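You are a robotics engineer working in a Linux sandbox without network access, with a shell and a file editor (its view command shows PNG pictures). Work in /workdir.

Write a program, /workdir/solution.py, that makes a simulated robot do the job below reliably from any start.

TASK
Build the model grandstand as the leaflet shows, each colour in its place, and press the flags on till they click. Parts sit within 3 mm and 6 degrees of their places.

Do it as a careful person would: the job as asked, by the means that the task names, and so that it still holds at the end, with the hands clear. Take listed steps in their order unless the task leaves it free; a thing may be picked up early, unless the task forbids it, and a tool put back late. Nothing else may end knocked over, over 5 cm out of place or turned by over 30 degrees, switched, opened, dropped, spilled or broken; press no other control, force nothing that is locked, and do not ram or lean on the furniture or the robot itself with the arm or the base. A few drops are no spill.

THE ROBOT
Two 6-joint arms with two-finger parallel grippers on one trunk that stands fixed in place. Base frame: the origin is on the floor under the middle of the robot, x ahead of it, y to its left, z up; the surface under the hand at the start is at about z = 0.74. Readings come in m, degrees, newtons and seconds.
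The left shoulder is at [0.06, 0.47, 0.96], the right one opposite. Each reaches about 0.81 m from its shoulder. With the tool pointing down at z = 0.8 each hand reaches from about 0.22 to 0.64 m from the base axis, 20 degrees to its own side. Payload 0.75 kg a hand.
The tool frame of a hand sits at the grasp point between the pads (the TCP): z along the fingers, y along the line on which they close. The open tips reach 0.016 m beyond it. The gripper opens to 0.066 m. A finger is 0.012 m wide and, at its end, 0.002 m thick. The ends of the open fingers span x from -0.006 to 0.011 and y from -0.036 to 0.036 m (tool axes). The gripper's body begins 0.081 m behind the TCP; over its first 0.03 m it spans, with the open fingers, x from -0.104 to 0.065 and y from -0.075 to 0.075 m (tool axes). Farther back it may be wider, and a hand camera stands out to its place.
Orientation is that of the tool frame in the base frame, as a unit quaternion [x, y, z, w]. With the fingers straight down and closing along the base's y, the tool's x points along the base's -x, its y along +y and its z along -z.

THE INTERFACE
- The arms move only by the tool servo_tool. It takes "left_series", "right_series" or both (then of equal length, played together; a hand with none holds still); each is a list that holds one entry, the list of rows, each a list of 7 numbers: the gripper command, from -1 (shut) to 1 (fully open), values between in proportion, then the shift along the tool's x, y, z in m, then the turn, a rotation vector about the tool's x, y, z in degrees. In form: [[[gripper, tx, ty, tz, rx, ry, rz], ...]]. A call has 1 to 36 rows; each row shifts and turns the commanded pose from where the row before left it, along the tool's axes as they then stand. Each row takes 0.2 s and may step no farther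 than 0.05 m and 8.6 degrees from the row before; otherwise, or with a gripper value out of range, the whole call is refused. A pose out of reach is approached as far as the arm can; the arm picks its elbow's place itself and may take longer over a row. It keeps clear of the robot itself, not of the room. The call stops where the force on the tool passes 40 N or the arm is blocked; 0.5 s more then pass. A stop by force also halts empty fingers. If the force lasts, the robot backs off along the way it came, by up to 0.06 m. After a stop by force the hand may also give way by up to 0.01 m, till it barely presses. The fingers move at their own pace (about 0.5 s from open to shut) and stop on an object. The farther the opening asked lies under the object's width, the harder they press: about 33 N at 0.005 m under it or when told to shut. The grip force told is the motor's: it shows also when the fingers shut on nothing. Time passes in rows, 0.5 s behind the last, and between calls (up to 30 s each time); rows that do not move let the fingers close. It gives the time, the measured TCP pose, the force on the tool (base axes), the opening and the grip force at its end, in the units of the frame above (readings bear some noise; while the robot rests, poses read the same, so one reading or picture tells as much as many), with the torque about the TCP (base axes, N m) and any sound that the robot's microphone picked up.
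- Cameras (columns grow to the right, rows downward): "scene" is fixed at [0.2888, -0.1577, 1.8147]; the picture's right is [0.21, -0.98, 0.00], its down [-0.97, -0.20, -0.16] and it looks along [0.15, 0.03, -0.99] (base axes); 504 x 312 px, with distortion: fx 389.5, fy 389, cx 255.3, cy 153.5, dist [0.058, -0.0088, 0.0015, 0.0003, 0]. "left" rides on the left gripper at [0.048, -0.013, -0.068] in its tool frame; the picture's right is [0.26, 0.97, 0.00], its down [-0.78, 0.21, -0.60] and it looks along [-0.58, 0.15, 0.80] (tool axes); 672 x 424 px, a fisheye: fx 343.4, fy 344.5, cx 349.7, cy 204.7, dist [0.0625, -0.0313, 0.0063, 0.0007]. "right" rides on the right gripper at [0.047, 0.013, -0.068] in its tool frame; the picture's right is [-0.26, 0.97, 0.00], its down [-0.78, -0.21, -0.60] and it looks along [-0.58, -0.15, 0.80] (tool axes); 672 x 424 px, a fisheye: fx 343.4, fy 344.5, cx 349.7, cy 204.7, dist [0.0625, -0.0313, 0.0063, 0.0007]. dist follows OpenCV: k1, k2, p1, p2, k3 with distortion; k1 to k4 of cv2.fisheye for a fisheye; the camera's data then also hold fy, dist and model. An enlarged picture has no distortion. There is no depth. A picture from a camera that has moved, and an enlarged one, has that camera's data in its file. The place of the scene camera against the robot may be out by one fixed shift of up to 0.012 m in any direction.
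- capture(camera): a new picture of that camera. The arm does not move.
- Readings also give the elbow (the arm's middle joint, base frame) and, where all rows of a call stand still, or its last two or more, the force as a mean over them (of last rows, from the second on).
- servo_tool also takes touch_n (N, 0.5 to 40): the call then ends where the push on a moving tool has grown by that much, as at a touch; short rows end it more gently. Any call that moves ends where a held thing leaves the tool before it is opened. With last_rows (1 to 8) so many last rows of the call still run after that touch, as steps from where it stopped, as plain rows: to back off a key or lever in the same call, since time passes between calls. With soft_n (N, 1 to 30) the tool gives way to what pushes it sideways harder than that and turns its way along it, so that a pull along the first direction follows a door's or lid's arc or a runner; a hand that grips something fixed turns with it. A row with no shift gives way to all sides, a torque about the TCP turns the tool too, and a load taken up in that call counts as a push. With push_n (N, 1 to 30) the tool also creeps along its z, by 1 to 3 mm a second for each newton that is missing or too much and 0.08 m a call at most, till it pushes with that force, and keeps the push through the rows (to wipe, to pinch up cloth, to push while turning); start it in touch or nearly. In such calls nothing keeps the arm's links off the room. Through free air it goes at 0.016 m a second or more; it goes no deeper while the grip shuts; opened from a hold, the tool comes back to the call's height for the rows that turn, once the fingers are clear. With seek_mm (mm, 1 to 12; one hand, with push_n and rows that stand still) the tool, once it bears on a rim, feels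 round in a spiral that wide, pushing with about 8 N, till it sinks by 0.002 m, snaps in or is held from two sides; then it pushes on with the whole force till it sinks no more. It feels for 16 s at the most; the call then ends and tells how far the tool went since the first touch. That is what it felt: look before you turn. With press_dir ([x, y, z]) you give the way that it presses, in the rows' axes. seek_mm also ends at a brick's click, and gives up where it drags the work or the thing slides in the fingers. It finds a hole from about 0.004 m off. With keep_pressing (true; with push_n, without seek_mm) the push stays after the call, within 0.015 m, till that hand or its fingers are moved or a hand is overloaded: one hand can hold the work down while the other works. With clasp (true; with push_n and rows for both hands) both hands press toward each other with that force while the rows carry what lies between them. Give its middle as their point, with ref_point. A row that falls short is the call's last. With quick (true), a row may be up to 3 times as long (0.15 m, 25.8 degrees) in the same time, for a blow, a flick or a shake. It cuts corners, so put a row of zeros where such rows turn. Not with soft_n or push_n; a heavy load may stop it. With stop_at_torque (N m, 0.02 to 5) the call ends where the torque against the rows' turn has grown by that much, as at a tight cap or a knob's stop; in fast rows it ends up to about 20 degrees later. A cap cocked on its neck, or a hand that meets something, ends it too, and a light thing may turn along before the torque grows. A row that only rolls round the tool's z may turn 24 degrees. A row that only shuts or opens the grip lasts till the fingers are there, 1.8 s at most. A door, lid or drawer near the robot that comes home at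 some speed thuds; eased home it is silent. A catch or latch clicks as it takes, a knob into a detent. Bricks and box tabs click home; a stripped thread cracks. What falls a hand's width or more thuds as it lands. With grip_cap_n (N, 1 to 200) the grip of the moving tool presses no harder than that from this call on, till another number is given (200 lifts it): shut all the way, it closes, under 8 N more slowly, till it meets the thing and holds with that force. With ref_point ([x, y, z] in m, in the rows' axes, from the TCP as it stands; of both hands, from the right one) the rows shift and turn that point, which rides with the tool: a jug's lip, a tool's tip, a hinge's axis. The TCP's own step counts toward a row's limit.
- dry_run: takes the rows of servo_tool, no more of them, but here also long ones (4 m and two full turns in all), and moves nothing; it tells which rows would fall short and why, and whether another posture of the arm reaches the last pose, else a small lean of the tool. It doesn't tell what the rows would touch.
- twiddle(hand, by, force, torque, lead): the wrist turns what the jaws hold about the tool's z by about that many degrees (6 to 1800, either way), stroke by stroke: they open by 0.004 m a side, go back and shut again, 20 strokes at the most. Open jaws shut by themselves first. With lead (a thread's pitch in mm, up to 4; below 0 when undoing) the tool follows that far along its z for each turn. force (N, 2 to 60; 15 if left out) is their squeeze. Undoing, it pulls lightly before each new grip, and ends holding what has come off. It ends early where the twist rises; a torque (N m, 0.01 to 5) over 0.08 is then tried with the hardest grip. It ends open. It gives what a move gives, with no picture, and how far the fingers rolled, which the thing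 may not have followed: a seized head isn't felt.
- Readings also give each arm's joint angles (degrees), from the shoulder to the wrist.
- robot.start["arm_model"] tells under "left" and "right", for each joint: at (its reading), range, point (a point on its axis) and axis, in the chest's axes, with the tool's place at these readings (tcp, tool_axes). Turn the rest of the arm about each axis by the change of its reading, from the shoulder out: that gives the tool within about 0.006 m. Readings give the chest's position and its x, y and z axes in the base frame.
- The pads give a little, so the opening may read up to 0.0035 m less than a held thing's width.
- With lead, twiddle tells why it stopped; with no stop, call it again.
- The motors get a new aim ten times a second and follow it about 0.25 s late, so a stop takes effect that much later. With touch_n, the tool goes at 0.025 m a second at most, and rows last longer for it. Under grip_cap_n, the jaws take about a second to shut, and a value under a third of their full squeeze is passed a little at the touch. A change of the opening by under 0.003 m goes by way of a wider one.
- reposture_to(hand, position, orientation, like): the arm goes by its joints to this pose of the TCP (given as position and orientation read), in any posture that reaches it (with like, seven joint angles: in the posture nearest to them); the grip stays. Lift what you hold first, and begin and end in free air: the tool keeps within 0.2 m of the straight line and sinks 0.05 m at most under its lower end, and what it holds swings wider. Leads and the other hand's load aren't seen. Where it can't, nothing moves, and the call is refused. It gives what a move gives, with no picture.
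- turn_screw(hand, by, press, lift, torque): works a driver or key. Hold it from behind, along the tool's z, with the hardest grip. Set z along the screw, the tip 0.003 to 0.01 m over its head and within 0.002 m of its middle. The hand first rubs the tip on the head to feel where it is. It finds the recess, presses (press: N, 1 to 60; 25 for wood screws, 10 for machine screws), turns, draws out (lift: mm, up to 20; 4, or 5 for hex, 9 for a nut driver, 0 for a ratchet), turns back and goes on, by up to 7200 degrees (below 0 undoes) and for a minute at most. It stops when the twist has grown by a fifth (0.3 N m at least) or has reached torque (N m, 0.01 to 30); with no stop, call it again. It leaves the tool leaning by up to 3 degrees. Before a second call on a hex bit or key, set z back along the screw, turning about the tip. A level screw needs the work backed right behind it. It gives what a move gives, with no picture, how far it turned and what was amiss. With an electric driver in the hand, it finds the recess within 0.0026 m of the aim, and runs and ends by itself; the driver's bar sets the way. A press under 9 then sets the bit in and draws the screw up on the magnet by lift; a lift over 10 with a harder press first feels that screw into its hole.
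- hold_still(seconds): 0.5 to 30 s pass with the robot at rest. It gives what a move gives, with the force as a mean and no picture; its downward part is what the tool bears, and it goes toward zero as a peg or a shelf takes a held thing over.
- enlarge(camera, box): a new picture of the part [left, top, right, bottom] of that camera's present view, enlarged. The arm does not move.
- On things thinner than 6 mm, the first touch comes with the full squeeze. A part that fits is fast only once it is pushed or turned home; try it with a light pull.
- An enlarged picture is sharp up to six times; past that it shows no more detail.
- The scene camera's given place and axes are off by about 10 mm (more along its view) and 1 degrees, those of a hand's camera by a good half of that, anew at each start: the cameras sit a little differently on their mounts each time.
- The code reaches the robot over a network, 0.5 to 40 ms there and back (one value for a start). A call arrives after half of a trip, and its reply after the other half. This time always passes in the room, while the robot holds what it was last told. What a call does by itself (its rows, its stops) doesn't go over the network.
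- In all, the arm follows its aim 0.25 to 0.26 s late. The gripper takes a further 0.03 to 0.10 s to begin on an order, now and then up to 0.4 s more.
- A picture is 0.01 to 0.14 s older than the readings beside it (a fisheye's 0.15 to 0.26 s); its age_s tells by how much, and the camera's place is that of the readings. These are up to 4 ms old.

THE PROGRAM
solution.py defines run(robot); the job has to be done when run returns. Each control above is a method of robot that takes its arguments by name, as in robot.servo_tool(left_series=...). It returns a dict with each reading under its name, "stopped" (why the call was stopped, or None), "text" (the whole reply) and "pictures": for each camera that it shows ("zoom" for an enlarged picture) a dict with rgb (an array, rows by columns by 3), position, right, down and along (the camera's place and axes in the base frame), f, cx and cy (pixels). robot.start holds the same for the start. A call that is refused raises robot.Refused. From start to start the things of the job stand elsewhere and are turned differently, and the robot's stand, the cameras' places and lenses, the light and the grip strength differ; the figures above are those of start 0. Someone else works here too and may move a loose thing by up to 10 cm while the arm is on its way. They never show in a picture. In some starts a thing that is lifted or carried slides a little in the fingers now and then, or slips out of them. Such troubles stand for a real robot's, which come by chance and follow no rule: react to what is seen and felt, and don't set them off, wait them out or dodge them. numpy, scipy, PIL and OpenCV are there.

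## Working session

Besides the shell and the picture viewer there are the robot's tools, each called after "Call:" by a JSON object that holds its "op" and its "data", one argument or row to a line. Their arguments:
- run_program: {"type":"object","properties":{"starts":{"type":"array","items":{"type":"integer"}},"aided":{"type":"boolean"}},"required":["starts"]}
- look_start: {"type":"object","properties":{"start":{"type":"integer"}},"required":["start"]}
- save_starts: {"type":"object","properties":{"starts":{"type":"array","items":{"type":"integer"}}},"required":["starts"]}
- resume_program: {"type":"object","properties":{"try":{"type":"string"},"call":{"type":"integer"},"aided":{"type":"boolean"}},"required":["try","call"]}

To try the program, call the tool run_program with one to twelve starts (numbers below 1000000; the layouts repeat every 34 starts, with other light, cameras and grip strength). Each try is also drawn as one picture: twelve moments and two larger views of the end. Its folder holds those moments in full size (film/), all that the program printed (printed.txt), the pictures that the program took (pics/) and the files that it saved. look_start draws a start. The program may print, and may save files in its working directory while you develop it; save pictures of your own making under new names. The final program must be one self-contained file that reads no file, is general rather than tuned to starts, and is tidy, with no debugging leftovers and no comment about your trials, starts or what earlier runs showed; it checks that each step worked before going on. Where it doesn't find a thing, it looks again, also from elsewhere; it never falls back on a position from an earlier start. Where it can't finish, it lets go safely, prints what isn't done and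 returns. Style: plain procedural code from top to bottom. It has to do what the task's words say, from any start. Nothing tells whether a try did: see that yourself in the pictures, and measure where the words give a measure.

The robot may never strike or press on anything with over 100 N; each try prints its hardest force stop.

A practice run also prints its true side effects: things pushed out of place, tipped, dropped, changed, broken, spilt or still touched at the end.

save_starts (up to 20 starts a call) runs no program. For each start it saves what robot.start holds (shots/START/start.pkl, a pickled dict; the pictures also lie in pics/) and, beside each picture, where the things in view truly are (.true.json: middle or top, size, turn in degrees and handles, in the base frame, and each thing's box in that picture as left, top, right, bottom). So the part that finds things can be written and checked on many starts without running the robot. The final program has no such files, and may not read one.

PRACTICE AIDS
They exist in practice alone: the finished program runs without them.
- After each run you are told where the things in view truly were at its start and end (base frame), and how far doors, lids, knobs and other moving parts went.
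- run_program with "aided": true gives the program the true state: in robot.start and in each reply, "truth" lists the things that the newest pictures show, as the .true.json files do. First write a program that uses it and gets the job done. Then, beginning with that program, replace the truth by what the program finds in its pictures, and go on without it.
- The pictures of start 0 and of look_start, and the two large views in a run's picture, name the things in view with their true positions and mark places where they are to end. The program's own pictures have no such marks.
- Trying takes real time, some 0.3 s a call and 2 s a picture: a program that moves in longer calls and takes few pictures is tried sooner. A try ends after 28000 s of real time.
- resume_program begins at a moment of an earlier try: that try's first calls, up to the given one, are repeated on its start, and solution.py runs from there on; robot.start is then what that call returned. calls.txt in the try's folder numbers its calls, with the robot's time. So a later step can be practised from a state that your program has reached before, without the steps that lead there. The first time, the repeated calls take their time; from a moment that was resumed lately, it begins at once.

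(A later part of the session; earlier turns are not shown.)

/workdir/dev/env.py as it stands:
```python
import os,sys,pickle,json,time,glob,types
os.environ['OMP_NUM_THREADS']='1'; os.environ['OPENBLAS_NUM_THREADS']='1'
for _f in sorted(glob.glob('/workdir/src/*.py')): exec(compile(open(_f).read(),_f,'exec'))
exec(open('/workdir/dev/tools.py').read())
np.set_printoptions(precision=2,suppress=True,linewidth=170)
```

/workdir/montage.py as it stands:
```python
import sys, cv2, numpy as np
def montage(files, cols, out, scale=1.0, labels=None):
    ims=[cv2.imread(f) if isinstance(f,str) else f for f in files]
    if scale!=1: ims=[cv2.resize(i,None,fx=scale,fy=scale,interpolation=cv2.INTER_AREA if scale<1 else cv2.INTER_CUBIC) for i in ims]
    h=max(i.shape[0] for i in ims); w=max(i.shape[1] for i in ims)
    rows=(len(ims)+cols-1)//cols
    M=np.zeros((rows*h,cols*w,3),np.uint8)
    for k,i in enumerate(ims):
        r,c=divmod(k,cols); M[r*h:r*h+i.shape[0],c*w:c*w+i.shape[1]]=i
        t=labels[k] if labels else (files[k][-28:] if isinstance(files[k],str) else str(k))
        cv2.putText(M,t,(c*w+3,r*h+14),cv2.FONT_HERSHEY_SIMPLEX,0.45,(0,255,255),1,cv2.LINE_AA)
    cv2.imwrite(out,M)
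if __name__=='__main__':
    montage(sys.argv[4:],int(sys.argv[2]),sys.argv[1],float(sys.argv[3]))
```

```bash
cd /workdir && cat src/j_job.py
```

```text
# ---------------------------------------------------------------- taking and leaving parts

def about_pad(part, shift_mm, turn_deg):
    """The covariance of a held part's twist, from standard deviations at the pads, in the tool's axes."""
    return spread_about(inv(part["local"]) @ pose(PAD), shift_mm, turn_deg)


def middle_of(part):
    return moved(place(part), part["shape"]["middle"])


def shows_paint(world, pic, part):
    """Whether the part's paint shows where the part is believed to be, as far as that place can be seen."""
    _, camera, blockers = view_of(world, pic, part)
    own = [s for s, paint in zip(part["shape"]["bulk"], part["shape"]["paints"]) if paint == "own"]
    points = moved(place(part), np.concatenate([s["middle"] + k * (s["corners"] - s["middle"]) for s in own for k in (0.3, 0.6)]))
    uv = to_pixels(pic, moved(inv(camera), points))
    uv = uv[in_picture(pic, uv, 2) & ~shaded(blockers, camera[:3, 3], points, 1 * MM)]
    return len(uv) < 5 or (paint_maps(tints(sample(smooth(pic), uv[None])), pic["camera"], [part["paint"]]) > 0).mean() > 0.25


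def inspect(world, arms, part, doubt, point=None, half=None):
    """Measures the kit, the part's support and the part in new pictures by the arms' cameras.
    Gives whether the part is there, or None where too little of its place shows."""
    pics = [take_picture(world, arm, point, half) for arm in arms]
    built = [part["support"]] if part["support"].get("built") else []
    for pic in pics:
        observe_kit(world, pic, *built)
    score = observe(world, part, pics, doubt)
    if score is not None:
        least = 0.5 if part["shape"]["stands"] and not part["shape"]["frail"] else 0.42
        return bool(score > 0.62 or score > least and any(shows_paint(world, pic, part) for pic in pics))


def check_load(world, arms, part, point, half):
    """Measures how the part sits in the fingers, even if it has slid far."""
    for doubt in (about_pad(part, 4, 8), about_pad(part, (7, 1, 7), (6, 25, 6))):
        if part["clicked"] or inspect(world, arms, part, doubt, point, half) is not False:
            return
    need(False, f"the {part['name']} has shifted in the fingers")


def stand_off(world, arm, T):
    """The nearest pose above or behind a tool pose that leaves room for the errors of a long move."""
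    steps = np.array(list(itertools.product((0, 0.015, 0.03), (0, 0.01, 0.02, 0.035, 0.05))))
    Ts = np.array([raised(T @ pose((0, 0, -back)), height) for back, height in steps])
    room = clearance(arm_clouds(arm, Ts, arm["width"], arm["held"]), surroundings(world, arm, arm["held"]))
    return Ts[np.argmax(room.clip(None, 0.014) - steps @ (0.1, 0.05) - (joints_for(arm, Ts)[1] < 0))]


def opening(world, T, grasp, width):
    """How wide the fingers may open round a grasp at the tool pose T: the wider the better, if nothing is near."""
    Ts = np.array([T @ pose((0, 0, -share * grasp["back"])) for share in (0, 0.3, 0.6, 1)])
    near = [s for s in obstacles(world) + [s for arm in world["arms"] if arm["held"] for s in gripper_solids(place(arm["hand"]), arm["width"])]
            if norm(s["middle"] - T[:3, 3]) < s["radius"] + 0.12]
    widths = np.minimum(width + 2 * np.array([GAP, 6 * MM, 8 * MM, 10 * MM]), OPEN)
    room = np.array([clearance(hand_clouds(np.tile(Ts, (4, 1, 1)), widths.repeat(4)), [s]).reshape(4, 4).min(1) for s in near])
    return widths[(room > np.minimum(room[:, :1] - 0.3 * MM, 7 * MM)).all(0)].max()


def let_go(world, arm, T=None):
    """Takes the load off the arm, keeping the pads where the tool pose T puts them, opens the fingers a little
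    and draws them back."""
    part, grasp = arm["held"], arm["grasp"]
    drive(world, arm, place(arm["hand"])[None], False)
    if T is not None:
        settle(world, arm, T, 0.6, 5)
    arm["held"] = None
    if arm["grip"] == -1:
        set_fingers(world, arm, opening(world, place(arm["hand"]), grasp, max(grasp["width"], arm["width"])))
    if part and part["parent"] is arm["hand"]:
        attach(world, part, world["kit"])
    arm["grasp"] = None
    slide(world, arm, place(arm["hand"]) @ pose((0, 0, -grasp["back"])), 0.006)


def draw_out(world, arm, height):
    """Lifts the held part straight up, out of whatever it may stand in."""
    slide(world, arm, raised(place(arm["hand"]), height + 4 * MM), 0.006, False)


def take(world, arm, part, grasp):
    """Grips a part that lies, stands or is held out by the other hand, and brings it clear."""
    other, shape, G = other_arm(world, arm), part["shape"], grasp["G"]
    wide = opening(world, place(part) @ G, grasp, grasp["width"])
    behind, doubt = G @ pose((0, 0, -grasp["back"])), spread_about(pose(shape["middle"]), 3, 4)
    part["tried"], part["lay"] = G, part["lay"] if other["held"] else inv(place(world["kit"])) @ place(part)

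    def expect(condition, trouble):
        if not condition and not other["held"]:
            lose(world, part)
        need(condition, trouble)

    if not other["held"]:
        go_home(world, other)
    if wide > arm["width"] and clearance(hand_clouds(place(arm["hand"])[None], wide), obstacles(world))[0] < 4 * MM:
        go_home(world, arm)
    set_fingers(world, arm, wide)
    travel(world, arm, stand_off(world, arm, place(part) @ behind))
    there = inspect(world, [arm], part, doubt)
    if shape["frail"]:
        there = inspect(world, [arm], part, doubt, middle_of(part), 0.04)
    expect(there is not False, f"the {part['name']} is no longer where it was")
    if "flag" in part["name"]:
        need(not find_cloth(world, take_picture(world, arm, middle_of(part), 0.045), part), f"the {part['name']} stands turned")
    arm["grasp"] = grasp
    slide(world, arm, place(part) @ behind)
    settle(world, arm, place(part) @ behind, 1.5, 4)
    slide(world, arm, place(part) @ G @ pose((0, 0, -1 * MM)), 0.006)
    inspect(world, [arm], part, None, moved(place(arm["hand"]), PAD), 0.045)
    settle(world, arm, place(part) @ G, 0.7, 1.2)
    off = twist_of(inv(G @ pose(PAD)) @ inv(place(part)) @ place(arm["hand"]) @ pose(PAD))
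    need(norm(off[:3]) < 3 * MM, f"the fingers don't get to the {part['name']}")
    set_fingers(world, arm, 0.0)
    expect(0.6 * grasp["narrow"] - 1 * MM < arm["width"] < grasp["width"] + 4 * MM, f"the fingers missed the {part['name']}")
    if arm["width"] + 1.5 * MM < (grasp["width"] + grasp["narrow"]) / 2:
        G = grasp["square"]
    arm["held"] = part
    part["local"] = inv(G @ pose(PAD) @ from_twist(off * (1, 0, 1, 0.5, 1, 0)) @ pose(-PAD))
    assume(world, part, arm["hand"], part["local"], about_pad(part, (1, 0.4, 1), (1.5, 2.5, 1)))
    if other["held"]:
        let_go(world, other)
        go_home(world, other)
    else:
        draw_out(world, arm, lift_of(part))
    check_load(world, [arm], part, middle_of(part), 0.02 + 1.1 * shape["radius"])


def carry(world, arm, T):
    """Takes the held part to a pose, or a little off it where room is scarce."""
    go_home(world, other_arm(world, arm))
    travel(world, arm, stand_off(world, arm, T @ inv(arm["held"]["local"])))
    loosen(world, arm["held"], about_pad(arm["held"], 0.3, 0.5))


def set_down(world, arm, spot):
    """Rests the held part on a clear spot."""
    part = arm["held"]
    local = inv(place(world["kit"])) @ spot
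    carry(world, arm, raised(spot, 20 * MM))
    for height, step in ((5 * MM, 0.005), (-2 * MM, 0.002)):
        inspect(world, [arm], part, about_pad(part, 4, 8))
        slide(world, arm, raised(place(world["kit"]) @ local, height) @ inv(part["local"]), step, height > 0)
    let_go(world, arm)
    assume(world, part, world["kit"], local, spread_about(poses(local[:3, :3].T, part["shape"]["middle"]), (2, 2, 0.5), (1, 1, 2)))


def put_aside(world, arm):
    """Lets the held part go just above the mat, in whatever way brings it lowest."""
    part, kit, solids = arm["held"], place(world["kit"]), obstacles(world, arm["held"])
    R = np.concatenate([about(2, np.arange(0, 360, 45.0)) @ about(1, 180.0 - tilt) @ about(2, roll)
                        for tilt in (0, 30, 55) for roll in (0.0, 90.0, 180.0, 270.0)])
    Ts = (poses(R, moved(kit, MAT_SPOTS[::3])[:, None]) @ pose(-moved(part["local"], part["shape"]["middle"]))).reshape(-1, 4, 4)
    Ts = Ts[joints_for(arm, raised(Ts, 0.03))[1] > 8]
    lowest = np.min([cloud[..., 2].min(1) - pad for cloud, pad in arm_clouds(arm, Ts, arm["width"], part)], 0)
    heights = kit[2, 3] + (MAT + 3) * MM - lowest
    Ts = raised(Ts, heights)
    room = clearance(arm_clouds(arm, Ts, OPEN, part), standing(world, solids))
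    T = Ts[np.argmin(heights - room + (joints_for(arm, Ts)[1] < 3) + 0.01 * Ts[:, 2, 2])]
    carry(world, arm, raised(T, 20 * MM) @ part["local"])
    slide(world, arm, T, 0.004, False)
    let_go(world, arm)
    lose(world, part)


# ---------------------------------------------------------------- putting parts in

MOST_STEPS = 16


def off_goal(part, goal):
    """By how much each of the part's feet lies off its place, and by how many degrees it is turned."""
    feet, T = part["shape"]["feet"], inv(place(part["support"])) @ place(part)
    return moved(T, feet) - moved(goal, feet), norm(turn_of(inv(goal) @ T))


def sits_right(part, goal):
    """Whether a part is down in its place."""
    off, turn = off_goal(part, goal)
    return np.abs(off[:, 2]).max() < 1.9 * MM and np.linalg.norm(off, axis=1).max() < 2.6 * MM and turn < 5


def confirm(world, arms, part, goal):
    """Whether a part sits in its place, as the arms' cameras see it or else from other sides."""
    shape, sights = part["shape"], []
    for _ in range(3):
        if sights or not arms:
            assume(world, part, part["support"], goal, SNUG)
            points = moved(place(part), shape["skin"][thinned(np.arange(len(shape["skin"])), 30)[0]])
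            arms = [arm for arm in world["arms"] if go_and_see(world, arm, points, 0.14 + shape["radius"], (35, 20, 55), [], sights)]
        loosen(world, part, spread(1, 1.5))
        there = inspect(world, arms, part, spread(3, 6), middle_of(part), 0.03 + 0.8 * shape["radius"])
        if there and sits_right(part, goal):
            return True
        sights += [unit(middle_of(part) - place(arm["camera"])[:3, 3]) for arm in arms]
    attach(world, part, world["kit"])
    if not there or np.linalg.norm(off_goal(part, goal)[0], axis=1).max() > 2.6 * MM:
        lose(world, part)
    return False


def put_in(world, arm, spot):
    """Lines the held part up over a place, with the other camera looking on from the side, and puts it in.
    While it doesn't enter, it is known to stand on the rim. A loose fit that sticks well inside is left to drop.
    A part that shows far aside is drawn out before it is moved across."""
    part, helper = arm["held"], other_arm(world, arm)
    shape, sink, support = part["shape"], part["shape"]["sink"], part["support"]
    goal = inv(place(support)) @ spot
    for_good = miss(goal, part["goal"], np.zeros((1, 3))) < 1 * MM

    def over(height, aside=(0, 0)):
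        return place(support) @ pose((*aside, height)) @ goal

    def lower(*stops, step=0.0015, free=False):
        Ts = [place(arm["hand"])] + [within_reach(arm, over(*stop) @ inv(part["local"]), over(*stop)[:3, 3]) for stop in stops]
        drive(world, arm, np.concatenate([line(A, B, step) for A, B in zip(Ts, Ts[1:])]), free)
        if not free:
            loosen(world, arm["hand"], spread(0.7, 0.2))
            loosen(world, part, about_pad(part, 0.5, 1))
            loosen(world, world["plate"], CREEP)

    def measure():
        check_load(world, watchers, part, moved(over(sink), (0, 0, 0.008)), 0.03 + 0.8 * shape["radius"])
        return off_goal(part, goal)

    def astray():
        return norm(off_goal(part, goal)[0][:, :2].mean(0)) > 5 * MM

    def enters():
        lower((sink + 11 * MM, (-2 * MM, 0)), step=0.005, free=True)
        lower((sink + 7 * MM, (-2 * MM, 0)), (sink + 3.5 * MM,), free=True)
        off, turn = measure()
        if np.abs(off[:, :2]).max() > 1.2 * MM or turn > 2.5:
            lower((sink + 2.5 * MM,), free=True)
        aside = np.zeros(2)
        for depth in np.array([4.5, 5.5, 6, 6.5]) * MM:
            lower((sink + 0.5 * MM, aside), (sink - depth, aside))
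            off, turn = measure()
            if astray():
                break
            if off[:, 2].max() < sink - 2.6 * MM and turn < 6:
                return True
            aside = np.clip(aside - 0.6 * off[:, :2].mean(0), -2 * MM, 2 * MM)
            to_rim = sink - 0.2 * MM - off[:, 2]
            foot = np.abs(to_rim).argmin()
            if to_rim.min() * to_rim.max() > 0 and -3.5 * MM < to_rim[foot] < depth - 3.2 * MM:
                learn_height(world, part, shape["feet"][foot], to_rim[foot])
        return False

    def goes_home():
        height = off_goal(part, goal)[0][:, 2].max()
        for press in np.array([2, 4, 7, 10, 13] if part["clicks"] else [2, 4, 6]) * MM:
            lower((-press,), step=0.002)
            before, height = height, measure()[0][:, 2].max()
            if astray():
                return False
            if part["clicked"] if part["clicks"] else height < 0.8 * MM or before - 0.5 * MM < height < sink / 2:
                return True
        return height < sink / 2

    def draws_plate_near():
        aim, world["pull"] = np.array([-world["pull"], 0]), 0.0
        lower((0, aim), step=0.002)
        lower((0, 2 * aim - off_goal(part, goal)[0][:, :2].mean(0)), step=0.002)
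        support["local"] = support["local"] @ pose((*off_goal(part, goal)[0][:, :2].mean(0), 0))
        loosen(world, support, spread((4, 2, 0), (0, 0, 2)))
        measure()
        return not astray() and goes_home()

    carry(world, arm, over(lift_of(part)))
    points = np.concatenate([moved(over(height), shape["feet"]) for height in (sink + 1 * MM, sink + 12 * MM)])
    lowered = [s for T in (over(sink), over(0), over(0, (-world["pull"], 0))) for s in arm_solids(world, arm, T @ inv(part["local"]))]
    across = [unit(points.mean(0) - moved(over(sink) @ inv(part["local"]), arm["camera"]["local"][:3, 3]))]
    across += [spot[:3, 1]] * shape["panel"]
    watchers = [arm] + [helper] * go_and_see(world, helper, points, 0.14 + 0.8 * shape["radius"], (30, 20, 42, 55), lowered, across)
    check_load(world, watchers, part, middle_of(part), 0.02 + 1.1 * shape["radius"])
    for last in (False, True):
        if enters() and goes_home() and (not (for_good and world["pull"]) or draws_plate_near()) or part["clicked"]:
            break
        draw_out(world, arm, sink)
        need(not last, f"the {part['name']} doesn't go in")
        measure()
    upright = over(off_goal(part, goal)[0][:, 2].mean()) @ inv(part["local"])
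    let_go(world, arm, upright if shape["hold"][0, 2] > 0.05 else None)
    need(confirm(world, watchers, part, goal) or part["clicked"], f"the {part['name']} doesn't sit right")
    part.update(known=True, built=for_good)
    assume(world, part, support, part["goal"] if for_good else goal, SNUG)


def review(world):
    """Looks over what shows of the model from the front. A part that no longer sits in its place is to be built
    again, unless the roof shuts it in."""
    roof = world["parts"][-1]["support"]
    hidden, slopes = (("frame", "wall"), (25, 15, 35)) if roof["built"] else (("frame",), (50, 35, 65))
    built = [part for part in world["parts"] if part["built"] and not part["clicked"] and not part["name"].endswith(hidden)]
    points = moved(place(world["plate"]), np.array(list(itertools.product((-50, -20, 20), (-100, -40, 40, 100), (25, 70)))) * MM)
    arms = [arm for arm in world["arms"] if go_and_see(world, arm, points, 0.26, slopes)]
    pics = [take_picture(world, arm, points.mean(0), 0.14) for arm in arms]
    for pic in pics:
        observe_kit(world, pic)
    scores = [observe(world, part, pics, spread(3, 6)) for part in built]
    for part, score in zip(built, scores):
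        if score is not None and (score < 0.45 or not sits_right(part, part["goal"])):
            part["built"] = confirm(world, [], part, part["goal"])
    for part in roof["after"] if roof["built"] else []:
        part["steps"] = MOST_STEPS


# ---------------------------------------------------------------- the job

def swap(part, twin):
    """Lets two equal parts change roles."""
    for key in ("local", "parent", "slot", "known", "hints", "lay", "tried", "failed"):
        part[key], twin[key] = twin[key], part[key]


def first_plan(world, part, kinds):
    """The plan for a part. Unless it is in a hand or on the plate, an equal one takes its turn if that is much easier."""
    if not part["known"]:
        find_again(world, part)
    step = plan(world, part, 7, kinds)
    if "build" in kinds and part["parent"] is world["kit"] and ground(world, moved(part["local"], part["shape"]["middle"])) < -5 * MM:
        for twin in world["parts"]:
            equal = twin is not part and twin["shape"] is part["shape"] and twin["paint"] == part["paint"]
            if equal and twin["known"] and not twin["built"] and step["cost"] > 9:
                swap(part, twin)
                other = plan(world, part, 7, kinds)
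                if other["cost"] < step["cost"] - 2:
                    step = other
                else:
                    swap(part, twin)
    return step


def make_way(world, part):
    """For a part that no hand gets to in the usual way: a loose part that keeps the hands off and can be laid aside,
    or else the part itself if it only lies far out, with the plan for moving it."""
    def without(parts, *gone):
        return [each for each in parts if all(each is not one for one in gone)]

    def helps(gone):
        return np.isfinite(plan(dict(world, parts=without(world["parts"], *gone)), part, 7)["cost"])

    near = sorted((each for each in without(world["parts"], part) if each["known"] and not each["built"]),
                  key=lambda each: np.linalg.norm(moved(place(each), each["shape"]["skin"]) - middle_of(part), axis=1).min())[:5]
    if helps(gone := near):
        for each in near[::-1]:
            gone = without(gone, each) if helps(without(gone, each)) else gone
        steps = [plan(world, each, 0, ["rest"]) for each in gone]
        if steps and np.isfinite([step["cost"] for step in steps]).all():
            return gone[0], steps[0]
    if np.isfinite((step := far_plan(world, part))["cost"]):
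        return part, step
    lose(world, part)
    part["steps"] += 3
    need(False, f"no hand can bring the {part['name']} to its place")


def next_step(world, part, kinds=KINDS):
    """Does what comes next to get the part into its place."""
    for arm in world["arms"]:
        if arm["held"] and (arm["held"] is not part or sum(G is arm["grasp"]["G"] for G in part["failed"]) > 1):
            put_aside(world, arm)
    step = first_plan(world, part, kinds)
    if np.isinf(step["cost"]) and part["parent"] is world["kit"]:
        (part, step), kinds = make_way(world, part), ["rest"]
    need(np.isfinite(step["cost"]), f"no hand can move the {part['name']} on")
    arm = step["arm"]
    if not arm["held"]:
        take(world, arm, part, step["grasp"])
        anew = plan(world, part, 12 if step["kind"] == "build" else 0, kinds)
        if np.isfinite(anew["cost"]):
            step = anew
        need(step is anew or miss(part["local"], inv(step["grasp"]["G"]), part["shape"]["corners"]) < 4 * MM,
             f"the {part['name']} sits badly in the fingers")
    if step["kind"] == "hand":
        carry(world, arm, step["spot"])
        take(world, step["taker"], part, step["regrasp"])
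    elif step["kind"] == "rest":
        set_down(world, arm, step["spot"])
    else:
        put_in(world, arm, step["spot"])


def recover(world):
    """After a mishap: notes what the hands have lost, lets go of what hasn't come out of the place where it lay,
    draws the empty hands back and lifts the others."""
    for arm in world["arms"]:
        part, arm["held"] = arm["held"], None
        if part and arm["width"] > 1 * MM:
            send(world, arm, [], 2)
        if part and part["parent"] is arm["hand"]:
            if arm["width"] > 1 * MM:
                arm["held"] = part
            else:
                lose(world, part)
    for arm in world["arms"]:
        part = arm["held"]
        stuck = part and miss(place(world["kit"]) @ part["lay"], place(part), part["shape"]["corners"]) < part["shape"]["sink"] + 3 * MM
        if arm["grasp"] and (stuck or not part):
            let_go(world, arm)
    for arm in world["arms"]:
        if arm["held"]:
            draw_out(world, arm, arm["held"]["shape"]["sink"])


def attempt(world, action, *arguments):
    """Does an action and, if it goes wrong, says so and gets the hands free. Gives whether it went well."""
    for round_number in range(3):
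        try:
            if round_number:
                recover(world)
            else:
                action(world, *arguments)
            return round_number == 0
        except Exception as trouble:
            print(trouble)
    return False


def next_part(world):
    """The first part, in the leaflet's order, that can be built now. One that has failed often waits for the rest."""
    ready = [part for part in world["parts"] if not part["built"] and part["steps"] < MOST_STEPS and all(each["built"] for each in part["after"])]
    return min(ready, key=lambda part: 2 * part["steps"] // MOST_STEPS, default=None)


def try_step(world, action, part):
    """Attempts a step with a part. A grasp that ended badly is noted, so that another is tried."""
    went_well = attempt(world, action, part)
    if not went_well:
        part["failed"].append(part["tried"])
    return went_well


def bring_out(world, part):
    """Moves a loose part to a clear spot if the model would shut it in."""
    if not part["known"]:
        find_again(world, part)
    if part["parent"] is not world["kit"] or shut_in(world, part):
        next_step(world, part, ["rest"])


def prepare(world):
    """Brings out the small parts that the model would shut in. A base plate that lies at the very end of the
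    arms' reach is drawn nearer by a frame in its middle slot; that frame then goes on to the left slot."""
    left, middle = world["parts"][:2]
    world["pull"] = 0.036 * (place(world["plate"])[0, 3] > 0.545)
    for part in [part for part in world["parts"] if part["shape"]["frail"] and part["known"]]:
        for _ in range(3):
            if try_step(world, bring_out, part):
                break
    for _ in range(6):
        if world["pull"]:
            try_step(world, next_step, middle)
    if middle["built"]:
        swap(left, middle)
    middle["built"], world["pull"] = False, 0.0


def build(world):
    """Builds part after part. The model is looked over before the roof goes on, and at the end."""
    roof = world["parts"][-1]["support"]
    while part := next_part(world):
        part["steps"] += 1
        try_step(world, next_step, part)
        if part["built"] and any(next_part(world) is each for each in (roof, None)):
            attempt(world, review)


def run(robot):
    world = make_world(robot)
    if attempt(world, get_bearings) or attempt(world, get_bearings):
        attempt(world, survey, world["parts"])
        prepare(world)
        build(world)
    for arm in world["arms"]:
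        if arm["held"]:
            attempt(world, put_aside, arm)
    for arm in world["arms"]:
        attempt(world, go_home, arm)
    for part in world["parts"]:
        if not part["built"] or part["clicks"] and not part["clicked"]:
            print(f"not done: the {part['name']} " + ("didn't click" if part["built"] else "is not in its place"))
```

```bash
cd /workdir && cat dev/tools.py | head -90; sed -n 80,170p dev/z_log.py; cat dev/resume.py
```

```text
sys.path.insert(0,'/workdir')
from montage import montage
def loadpic(run,idx,start=None):
    d=glob.glob('/workdir/runs/%03d_start%s'%(run,'*' if start is None else start))[0]
    f=glob.glob(d+'/pics/%03d_*.json'%idx)[0]
    c=json.load(open(f)); c={k:(np.array(v) if isinstance(v,list) else v) for k,v in c.items()}
    c['rgb']=cv2.imread(f[:-4]+'png')[:,:,::-1].copy(); return c
def save(img,out='/tmp/m.png'): cv2.imwrite(out,np.ascontiguousarray(img[:,:,::-1]))
def tile(ims,cols,out='/tmp/m.png',scale=1.0,labels=None): montage([np.ascontiguousarray(i[:,:,::-1]) for i in ims],cols,out,scale,labels)
def draw(img,view,model,T,col=(255,0,255),sc=1,most=1500):
    ids,c,_=visible_edges(view,model,T,most)
    if len(ids):
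        for u,v in outline(view,model,T,ids,c)['uv']: cv2.circle(img,(int(((u+.5)*sc-.5)*16),int(((v+.5)*sc-.5)*16)),10,col,-1,cv2.LINE_AA,4)
    return img
def big(pic,sc=1,gam=1):
    im=cv2.resize(pic['rgb'],None,fx=sc,fy=sc,interpolation=cv2.INTER_CUBIC)
    return im if gam==1 else (255*(im/255.)**gam).astype(np.uint8)
def rundata(run,start='*'):
    d=glob.glob('/workdir/runs/%03d_start%s'%(run,start))[0]; out=list(pickle.load(open(d+'/data.pkl','rb')))
    if out[0] is None:
        out[0]=[]; f=open(d+'/obs.pkl','rb')
        try:
            while True: out[0].append(pickle.load(f))
        except EOFError: pass
    return out
def tw(T): return twist_of(T)*np.r_[[1000]*3,[57.3]*3]
def truth(s):
    out={}
    for f in glob.glob('/workdir/shots/%d/pics/*.true.json'%s):
        for t in json.load(open(f))['things']: out[(t['name'],tuple(t['centre']))]=t
    return list(out.values())
def true_kit(s):
    fr=max([t['centre'] for t in truth(s) if 'frame' in t['name']],key=lambda c:c[1]); return pose([fr[0]-0.075,fr[1]+0.18,0.7637])
def fake_world(s):
    return make_world(types.SimpleNamespace(start=pickle.load(open('/workdir/shots/%d/start.pkl'%s,'rb'))))
def _restore(world, st):
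    if len(st[0])==len(world['things'])-1:
        sh=lambda i: i if i is None or i<7 else i+1
        L=[dict(s,**{k:sh(s[k]) for k in ('parent','held') if k in s}) for s in st[0]]
        for s in L[7:]:
            if s.get('built') and s['parent']==6: s['parent']=7
        L.insert(7,dict(local=np.eye(4),parent=6)); C=st[1]
        if C is not None:
            C=np.insert(np.insert(C.astype(float),[56]*6,0,0),[56]*6,0,1); C[56:62,56:62]=CREEP
        st=L,C
    for t, s in zip(world['things'], st[0]):
        t.update(s)
        for k in ('parent', 'held'):
            if k in s: t[k] = None if s[k] is None else world['things'][s[k]]
    if st[1] is not None: world['cov'] = block_diag(st[1].astype(float),np.zeros((len(world['cov'])-len(st[1]),)*2))
class Run:
    def __init__(s,run,start):
        s.run,s.start=run,start; s.obs,s.moves,s.final,st=rundata(run,start)
        s.w=make_world(types.SimpleNamespace(start=st)); s.taken={o['index']:o for o in s.obs if o.get('thing') is None and 'pin' not in o}
        _restore(s.w,s.final)
        files=sorted(int(os.path.basename(f).split('_')[0]) for f in glob.glob('/workdir/runs/%03d_start%s/pics/*.png'%(run,start)))
        files=[f for f in files if f>0]; s.file=dict(zip(sorted(s.taken)[::-1],files[::-1]))
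    def part(s,name): return next(t for t in s.w['things'] if t.get('name')==name)
    def pic(s,i,restore=True):
        o=s.taken[i]
        if restore: _restore(s.w,o['state'])
        return dict(loadpic(s.run,s.file[i],s.start),camera=s.w['arms'][o['arm']]['camera'],index=i)
    def at(s,o): _restore(s.w,o['state'])
def truth_world(s):
    w=fake_world(s); K=true_kit(s); w['kit'].update(local=K,known=True); P=w['parts']
    for a in w['arms']: a['joints']=joints_for(a,home(a))[0]; locate(a)
    T=truth(s); 
    def setp(p,t):
        z=t['centre'][2]-K[2,3]; R=pose(turn=(0,0,t['yaw']+90))
        if t.get('tilt',0)>60: R=R@pose(turn=(0,90,0))
        p.update(known=True,local=pose(np.array(t['centre'])-K[:3,3])@R@pose(-p['shape']['middle']))
        low=moved(p['local'],p['shape']['corners'])[:,2].min(); p['local'][2,3]+=ground(w,p['local'][:3,3])-low
    tr=[]
    for f in glob.glob('/workdir/shots/%d/pics/*.true.json'%s):
        l=json.load(open(f))['things']
        if len([t for t in l if 'row' in t['name']])>len([t for t in tr if 'row' in t['name']]) : tr=l
    for p,t in zip(P[3:6],[t for t in tr if 'row' in t['name']]): setp(p,t)
    for p,t in zip(P[6:9],[t for t in T if 'figure' in t['name']]): setp(p,t)
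    r=[t for t in T if 'grandstand roof' in t['name']]
    if r: setp(P[16],r[0])
    else: P[16].update(known=True,local=pose((0.058,0.28,MAT*MM)))
    if glob.glob('/workdir/runs/015_start%d'%s):
        R=Run(15,s)
        for k in (17,18):
            if R.w['parts'][k]['known']: P[k].update(known=True,local=R.w['parts'][k]['local'])
    w['leaflet']['local']=pose((0,{15:-0.05,16:0.06,1:-0.08}.get(s,0),0))@w['leaflet']['local']
    return w
def gdesc(T):
    z=T[:3,2]; return 'tilt %d az %d'%(np.degrees(np.arccos(-z[2])),np.degrees(np.arctan2(z[1],z[0])))
def pdesc(w,p,pl):


def _match(r, world, thing, pic, around=None):
    d = tw(inv(place(thing)) @ r['pose'])
    log('  fit', pic.get('index'), 'LR'[pic['camera'] is world['arms'][1]['camera']], thing['name'], 'score %.2f n %d strain %.1f' % (r['score'], r['count'], r['strain']), 'd', d, 'sd', np.sqrt(np.diag(r['cov'])) * np.r_[[1000] * 3, [57.3] * 3])
    DEV['obs'].append(dict(index=pic.get('index'), arm=int(pic['camera'] is world['arms'][1]['camera']), thing=thing['name'], pose=r['pose'], prior=r['prior'], score=r['score'], state=state(world)))


def _pic(r, world, arm, *a, **k):
    DEV['obs'].append(dict(index=r.get('index'), arm=int(arm is world['arms'][1]), thing=None, state=state(world, DEV.get('full'))))


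def _pin(r, world, pic, part, spot):
    log('pin', pic['index'], part['name'], r, np.round(spot * 1000), tw(part['local']) if r else '')
    DEV['obs'].append(dict(index=pic['index'], pin=part['name'], spot=spot, ok=r, thing=None, state=state(world)))


wrap('match', _match)
wrap('take_picture', _pic)
wrap('pin_down', _pin)
wrap('make_world', lambda r, robot: DEV.update(world=r))
wrap('observe_fingers', lambda r, world, arm, pic: log('fingers', arm['name'], r, arm['camera']['local'][:3, 3] * 1000))
_run = globals().get('run')


def finish():
    pickle.dump(DEV.get('drives'), open('drives.pkl', 'wb'))
    pickle.dump((None, DEV['moves'], state(DEV['world'], True), {k: v for k, v in DEV['start'].items()}), open('data.pkl', 'wb'))
    log('cpu %.0f' % (time.process_time() - DEV['t0']), 'mem', __import__('resource').getrusage(0).ru_maxrss // 1024)


def run(robot):
    DEV['out'] = open('log.txt', 'w'); DEV['full'] = True
    DEV['start'] = {k: ({c: {a: b for a, b in p.items()} for c, p in v.items()} if k == 'pictures' else v) for k, v in robot.start.items()}
    try:
        globals().get('experiment', _run)(Spy(robot))
    except (Exception, Cap):
        _print(traceback.format_exc()[-200:])
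        log(traceback.format_exc())
    finish()


def _step(r, world, part, good, kinds=None):
    if 'grasp' not in r:
        return log('PLAN', part['name'], 'NONE')
    g = r['grasp']
    z = (place(part) @ g['G'])[:3, 2]
    log('PLAN', part['name'], r['arm']['name'], '%.1f' % r['cost'], 'pad', moved(g['G'], PAD) * 1000, 'w %.1f' % (g['width'] * 1000), 'tilt %d az %d' % (np.degrees(np.arccos(-z[2])), np.degrees(np.arctan2(z[1], z[0]))), r['kind'], '' if r['kind'] == 'build' else np.round(tw(r['spot'])), 'SLANT' if g['width'] != g['narrow'] else '')


def _off(r, part, goal):
    log('   off', part['name'], tw(inv(goal) @ inv(place(part['support'])) @ place(part)))


def _drive(r, world, arm, Ts, free=True):
    DEV.setdefault('drives', []).append(dict(call=DEV['calls'], arm=arm['name'], q0=DEV['q0'], path=readings_for(arm, Ts), cmd=joints_for(arm, arm['command'])[0], q=arm['joints'], lag=DEV['lag0'], free=free, held=arm['held'] and arm['held']['name'], F=r[arm['name'] + '_ft_force'], M=r[arm['name'] + '_ft_torque']))
    log('   drive', arm['name'][0], len(Ts), 'free' if free else 'CONTACT', 'miss', (place(arm['hand'])[:3, 3] - Ts[-1][:3, 3]) * 1000, '%.2f' % norm(turn_of(inv(Ts[-1]) @ place(arm['hand']))), 'F', np.array(r[arm['name'] + '_ft_force']), 'w %.1f' % (arm['width'] * 1000))


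def snap(world, part, kinds=None):
    DEV['obs'].append(dict(index=DEV['calls'], step=part['name'], thing=None, pin=None, state=state(world, True), grasps=[a.get('grasp') for a in world['arms']]))
    log('STEP', part['name'])


wrap('plan', _step)
wrap('off_goal', _off)
wrap('drive', _drive, lambda world, arm, *a, **k: DEV.update(q0=arm['joints'], lag0=arm['lag']))
wrap('next_step', None, snap)
wrap('set_fingers', lambda r, world, arm, width: log('   fingers', arm['name'][0], '%.1f -> %.1f' % (width * 1000, arm['width'] * 1000)))
wrap('shows_paint', lambda r, world, pic, part: r or log('   NO PAINT', part['name']))
wrap('need', None, lambda c, t: c or log('TROUBLE', t))
wrap('hunt', lambda r, world, part, c: log('HUNT', part['name'], r, tw(part['local']) if r else ''), lambda world, part, c: log('hunting', part['name'], c * 1000))
wrap('learn_height', lambda r, world, part, point, rise: log('   RIM', part['name'], '%.1f' % (rise * 1000), tw(inv(part['goal']) @ inv(place(part['support'])) @ place(part))))
wrap('find_cloth', lambda r, world, pic, part: r and log('CLOTH TURNED', part['name'], tw(part['local'])))
wrap('review', None, lambda world: log('REVIEW'))
wrap('put_aside', None, lambda world, arm: log('ASIDE'))
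wrap('confirm', lambda r, world, arms, part, goal: r or log('NOT CONFIRMED', part['name']))


def print(*a, **k):
    if a and isinstance(a[0], Exception) and not isinstance(a[0], RuntimeError):
        log('BUG', traceback.format_exc())
        DEV['bugs'] = DEV.get('bugs', 0) + 1
        if DEV['bugs'] > 3: raise Cap()
    key = str(a[0])[:90]
    if key not in DEV.setdefault('said', []):
        DEV['said'].append(key)
        _print(key)
import sys,pickle,base64,zlib
exec(open('/workdir/dev/env.py').read())
run,start,index,until,cap=map(int,sys.argv[1:6])
R,w,p=at_step(run,start,index)
src=open('/workdir/dev/z_log.py').read(); exec(src[src.index('def state('):src.index('def restore(')])
st=rundata(run,start)[3]
blob=base64.b64encode(zlib.compress(pickle.dumps((st,state(w,True),[a.get('grasp') for a in w['arms']])))).decode()
open('/workdir/dev/x_resume.py','w').write("""
import base64,zlib
BLOB=%r
def experiment(robot):
    st,saved,grasps=pickle.loads(zlib.decompress(base64.b64decode(BLOB)))
    robot.start=st; DEV['start']=st; DEV['calls']=%d; DEV['cap']=%d
    world=make_world(robot); restore(world,saved)
    for a,g in zip(world['arms'],grasps): a['grasp']=g
    for p in world['parts']:
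        if not p['known']: p['hints']=[moved(p['local'],p['shape']['middle'])]
    global next_part
    np_=next_part
    next_part=lambda world: None if all(p['built'] for p in world['parts'][:%d]) else np_(world)
    %s
    build(world)
"""%(blob,index,index+cap,until+1,' '.join(sys.argv[6:]) or 'pass'))
```

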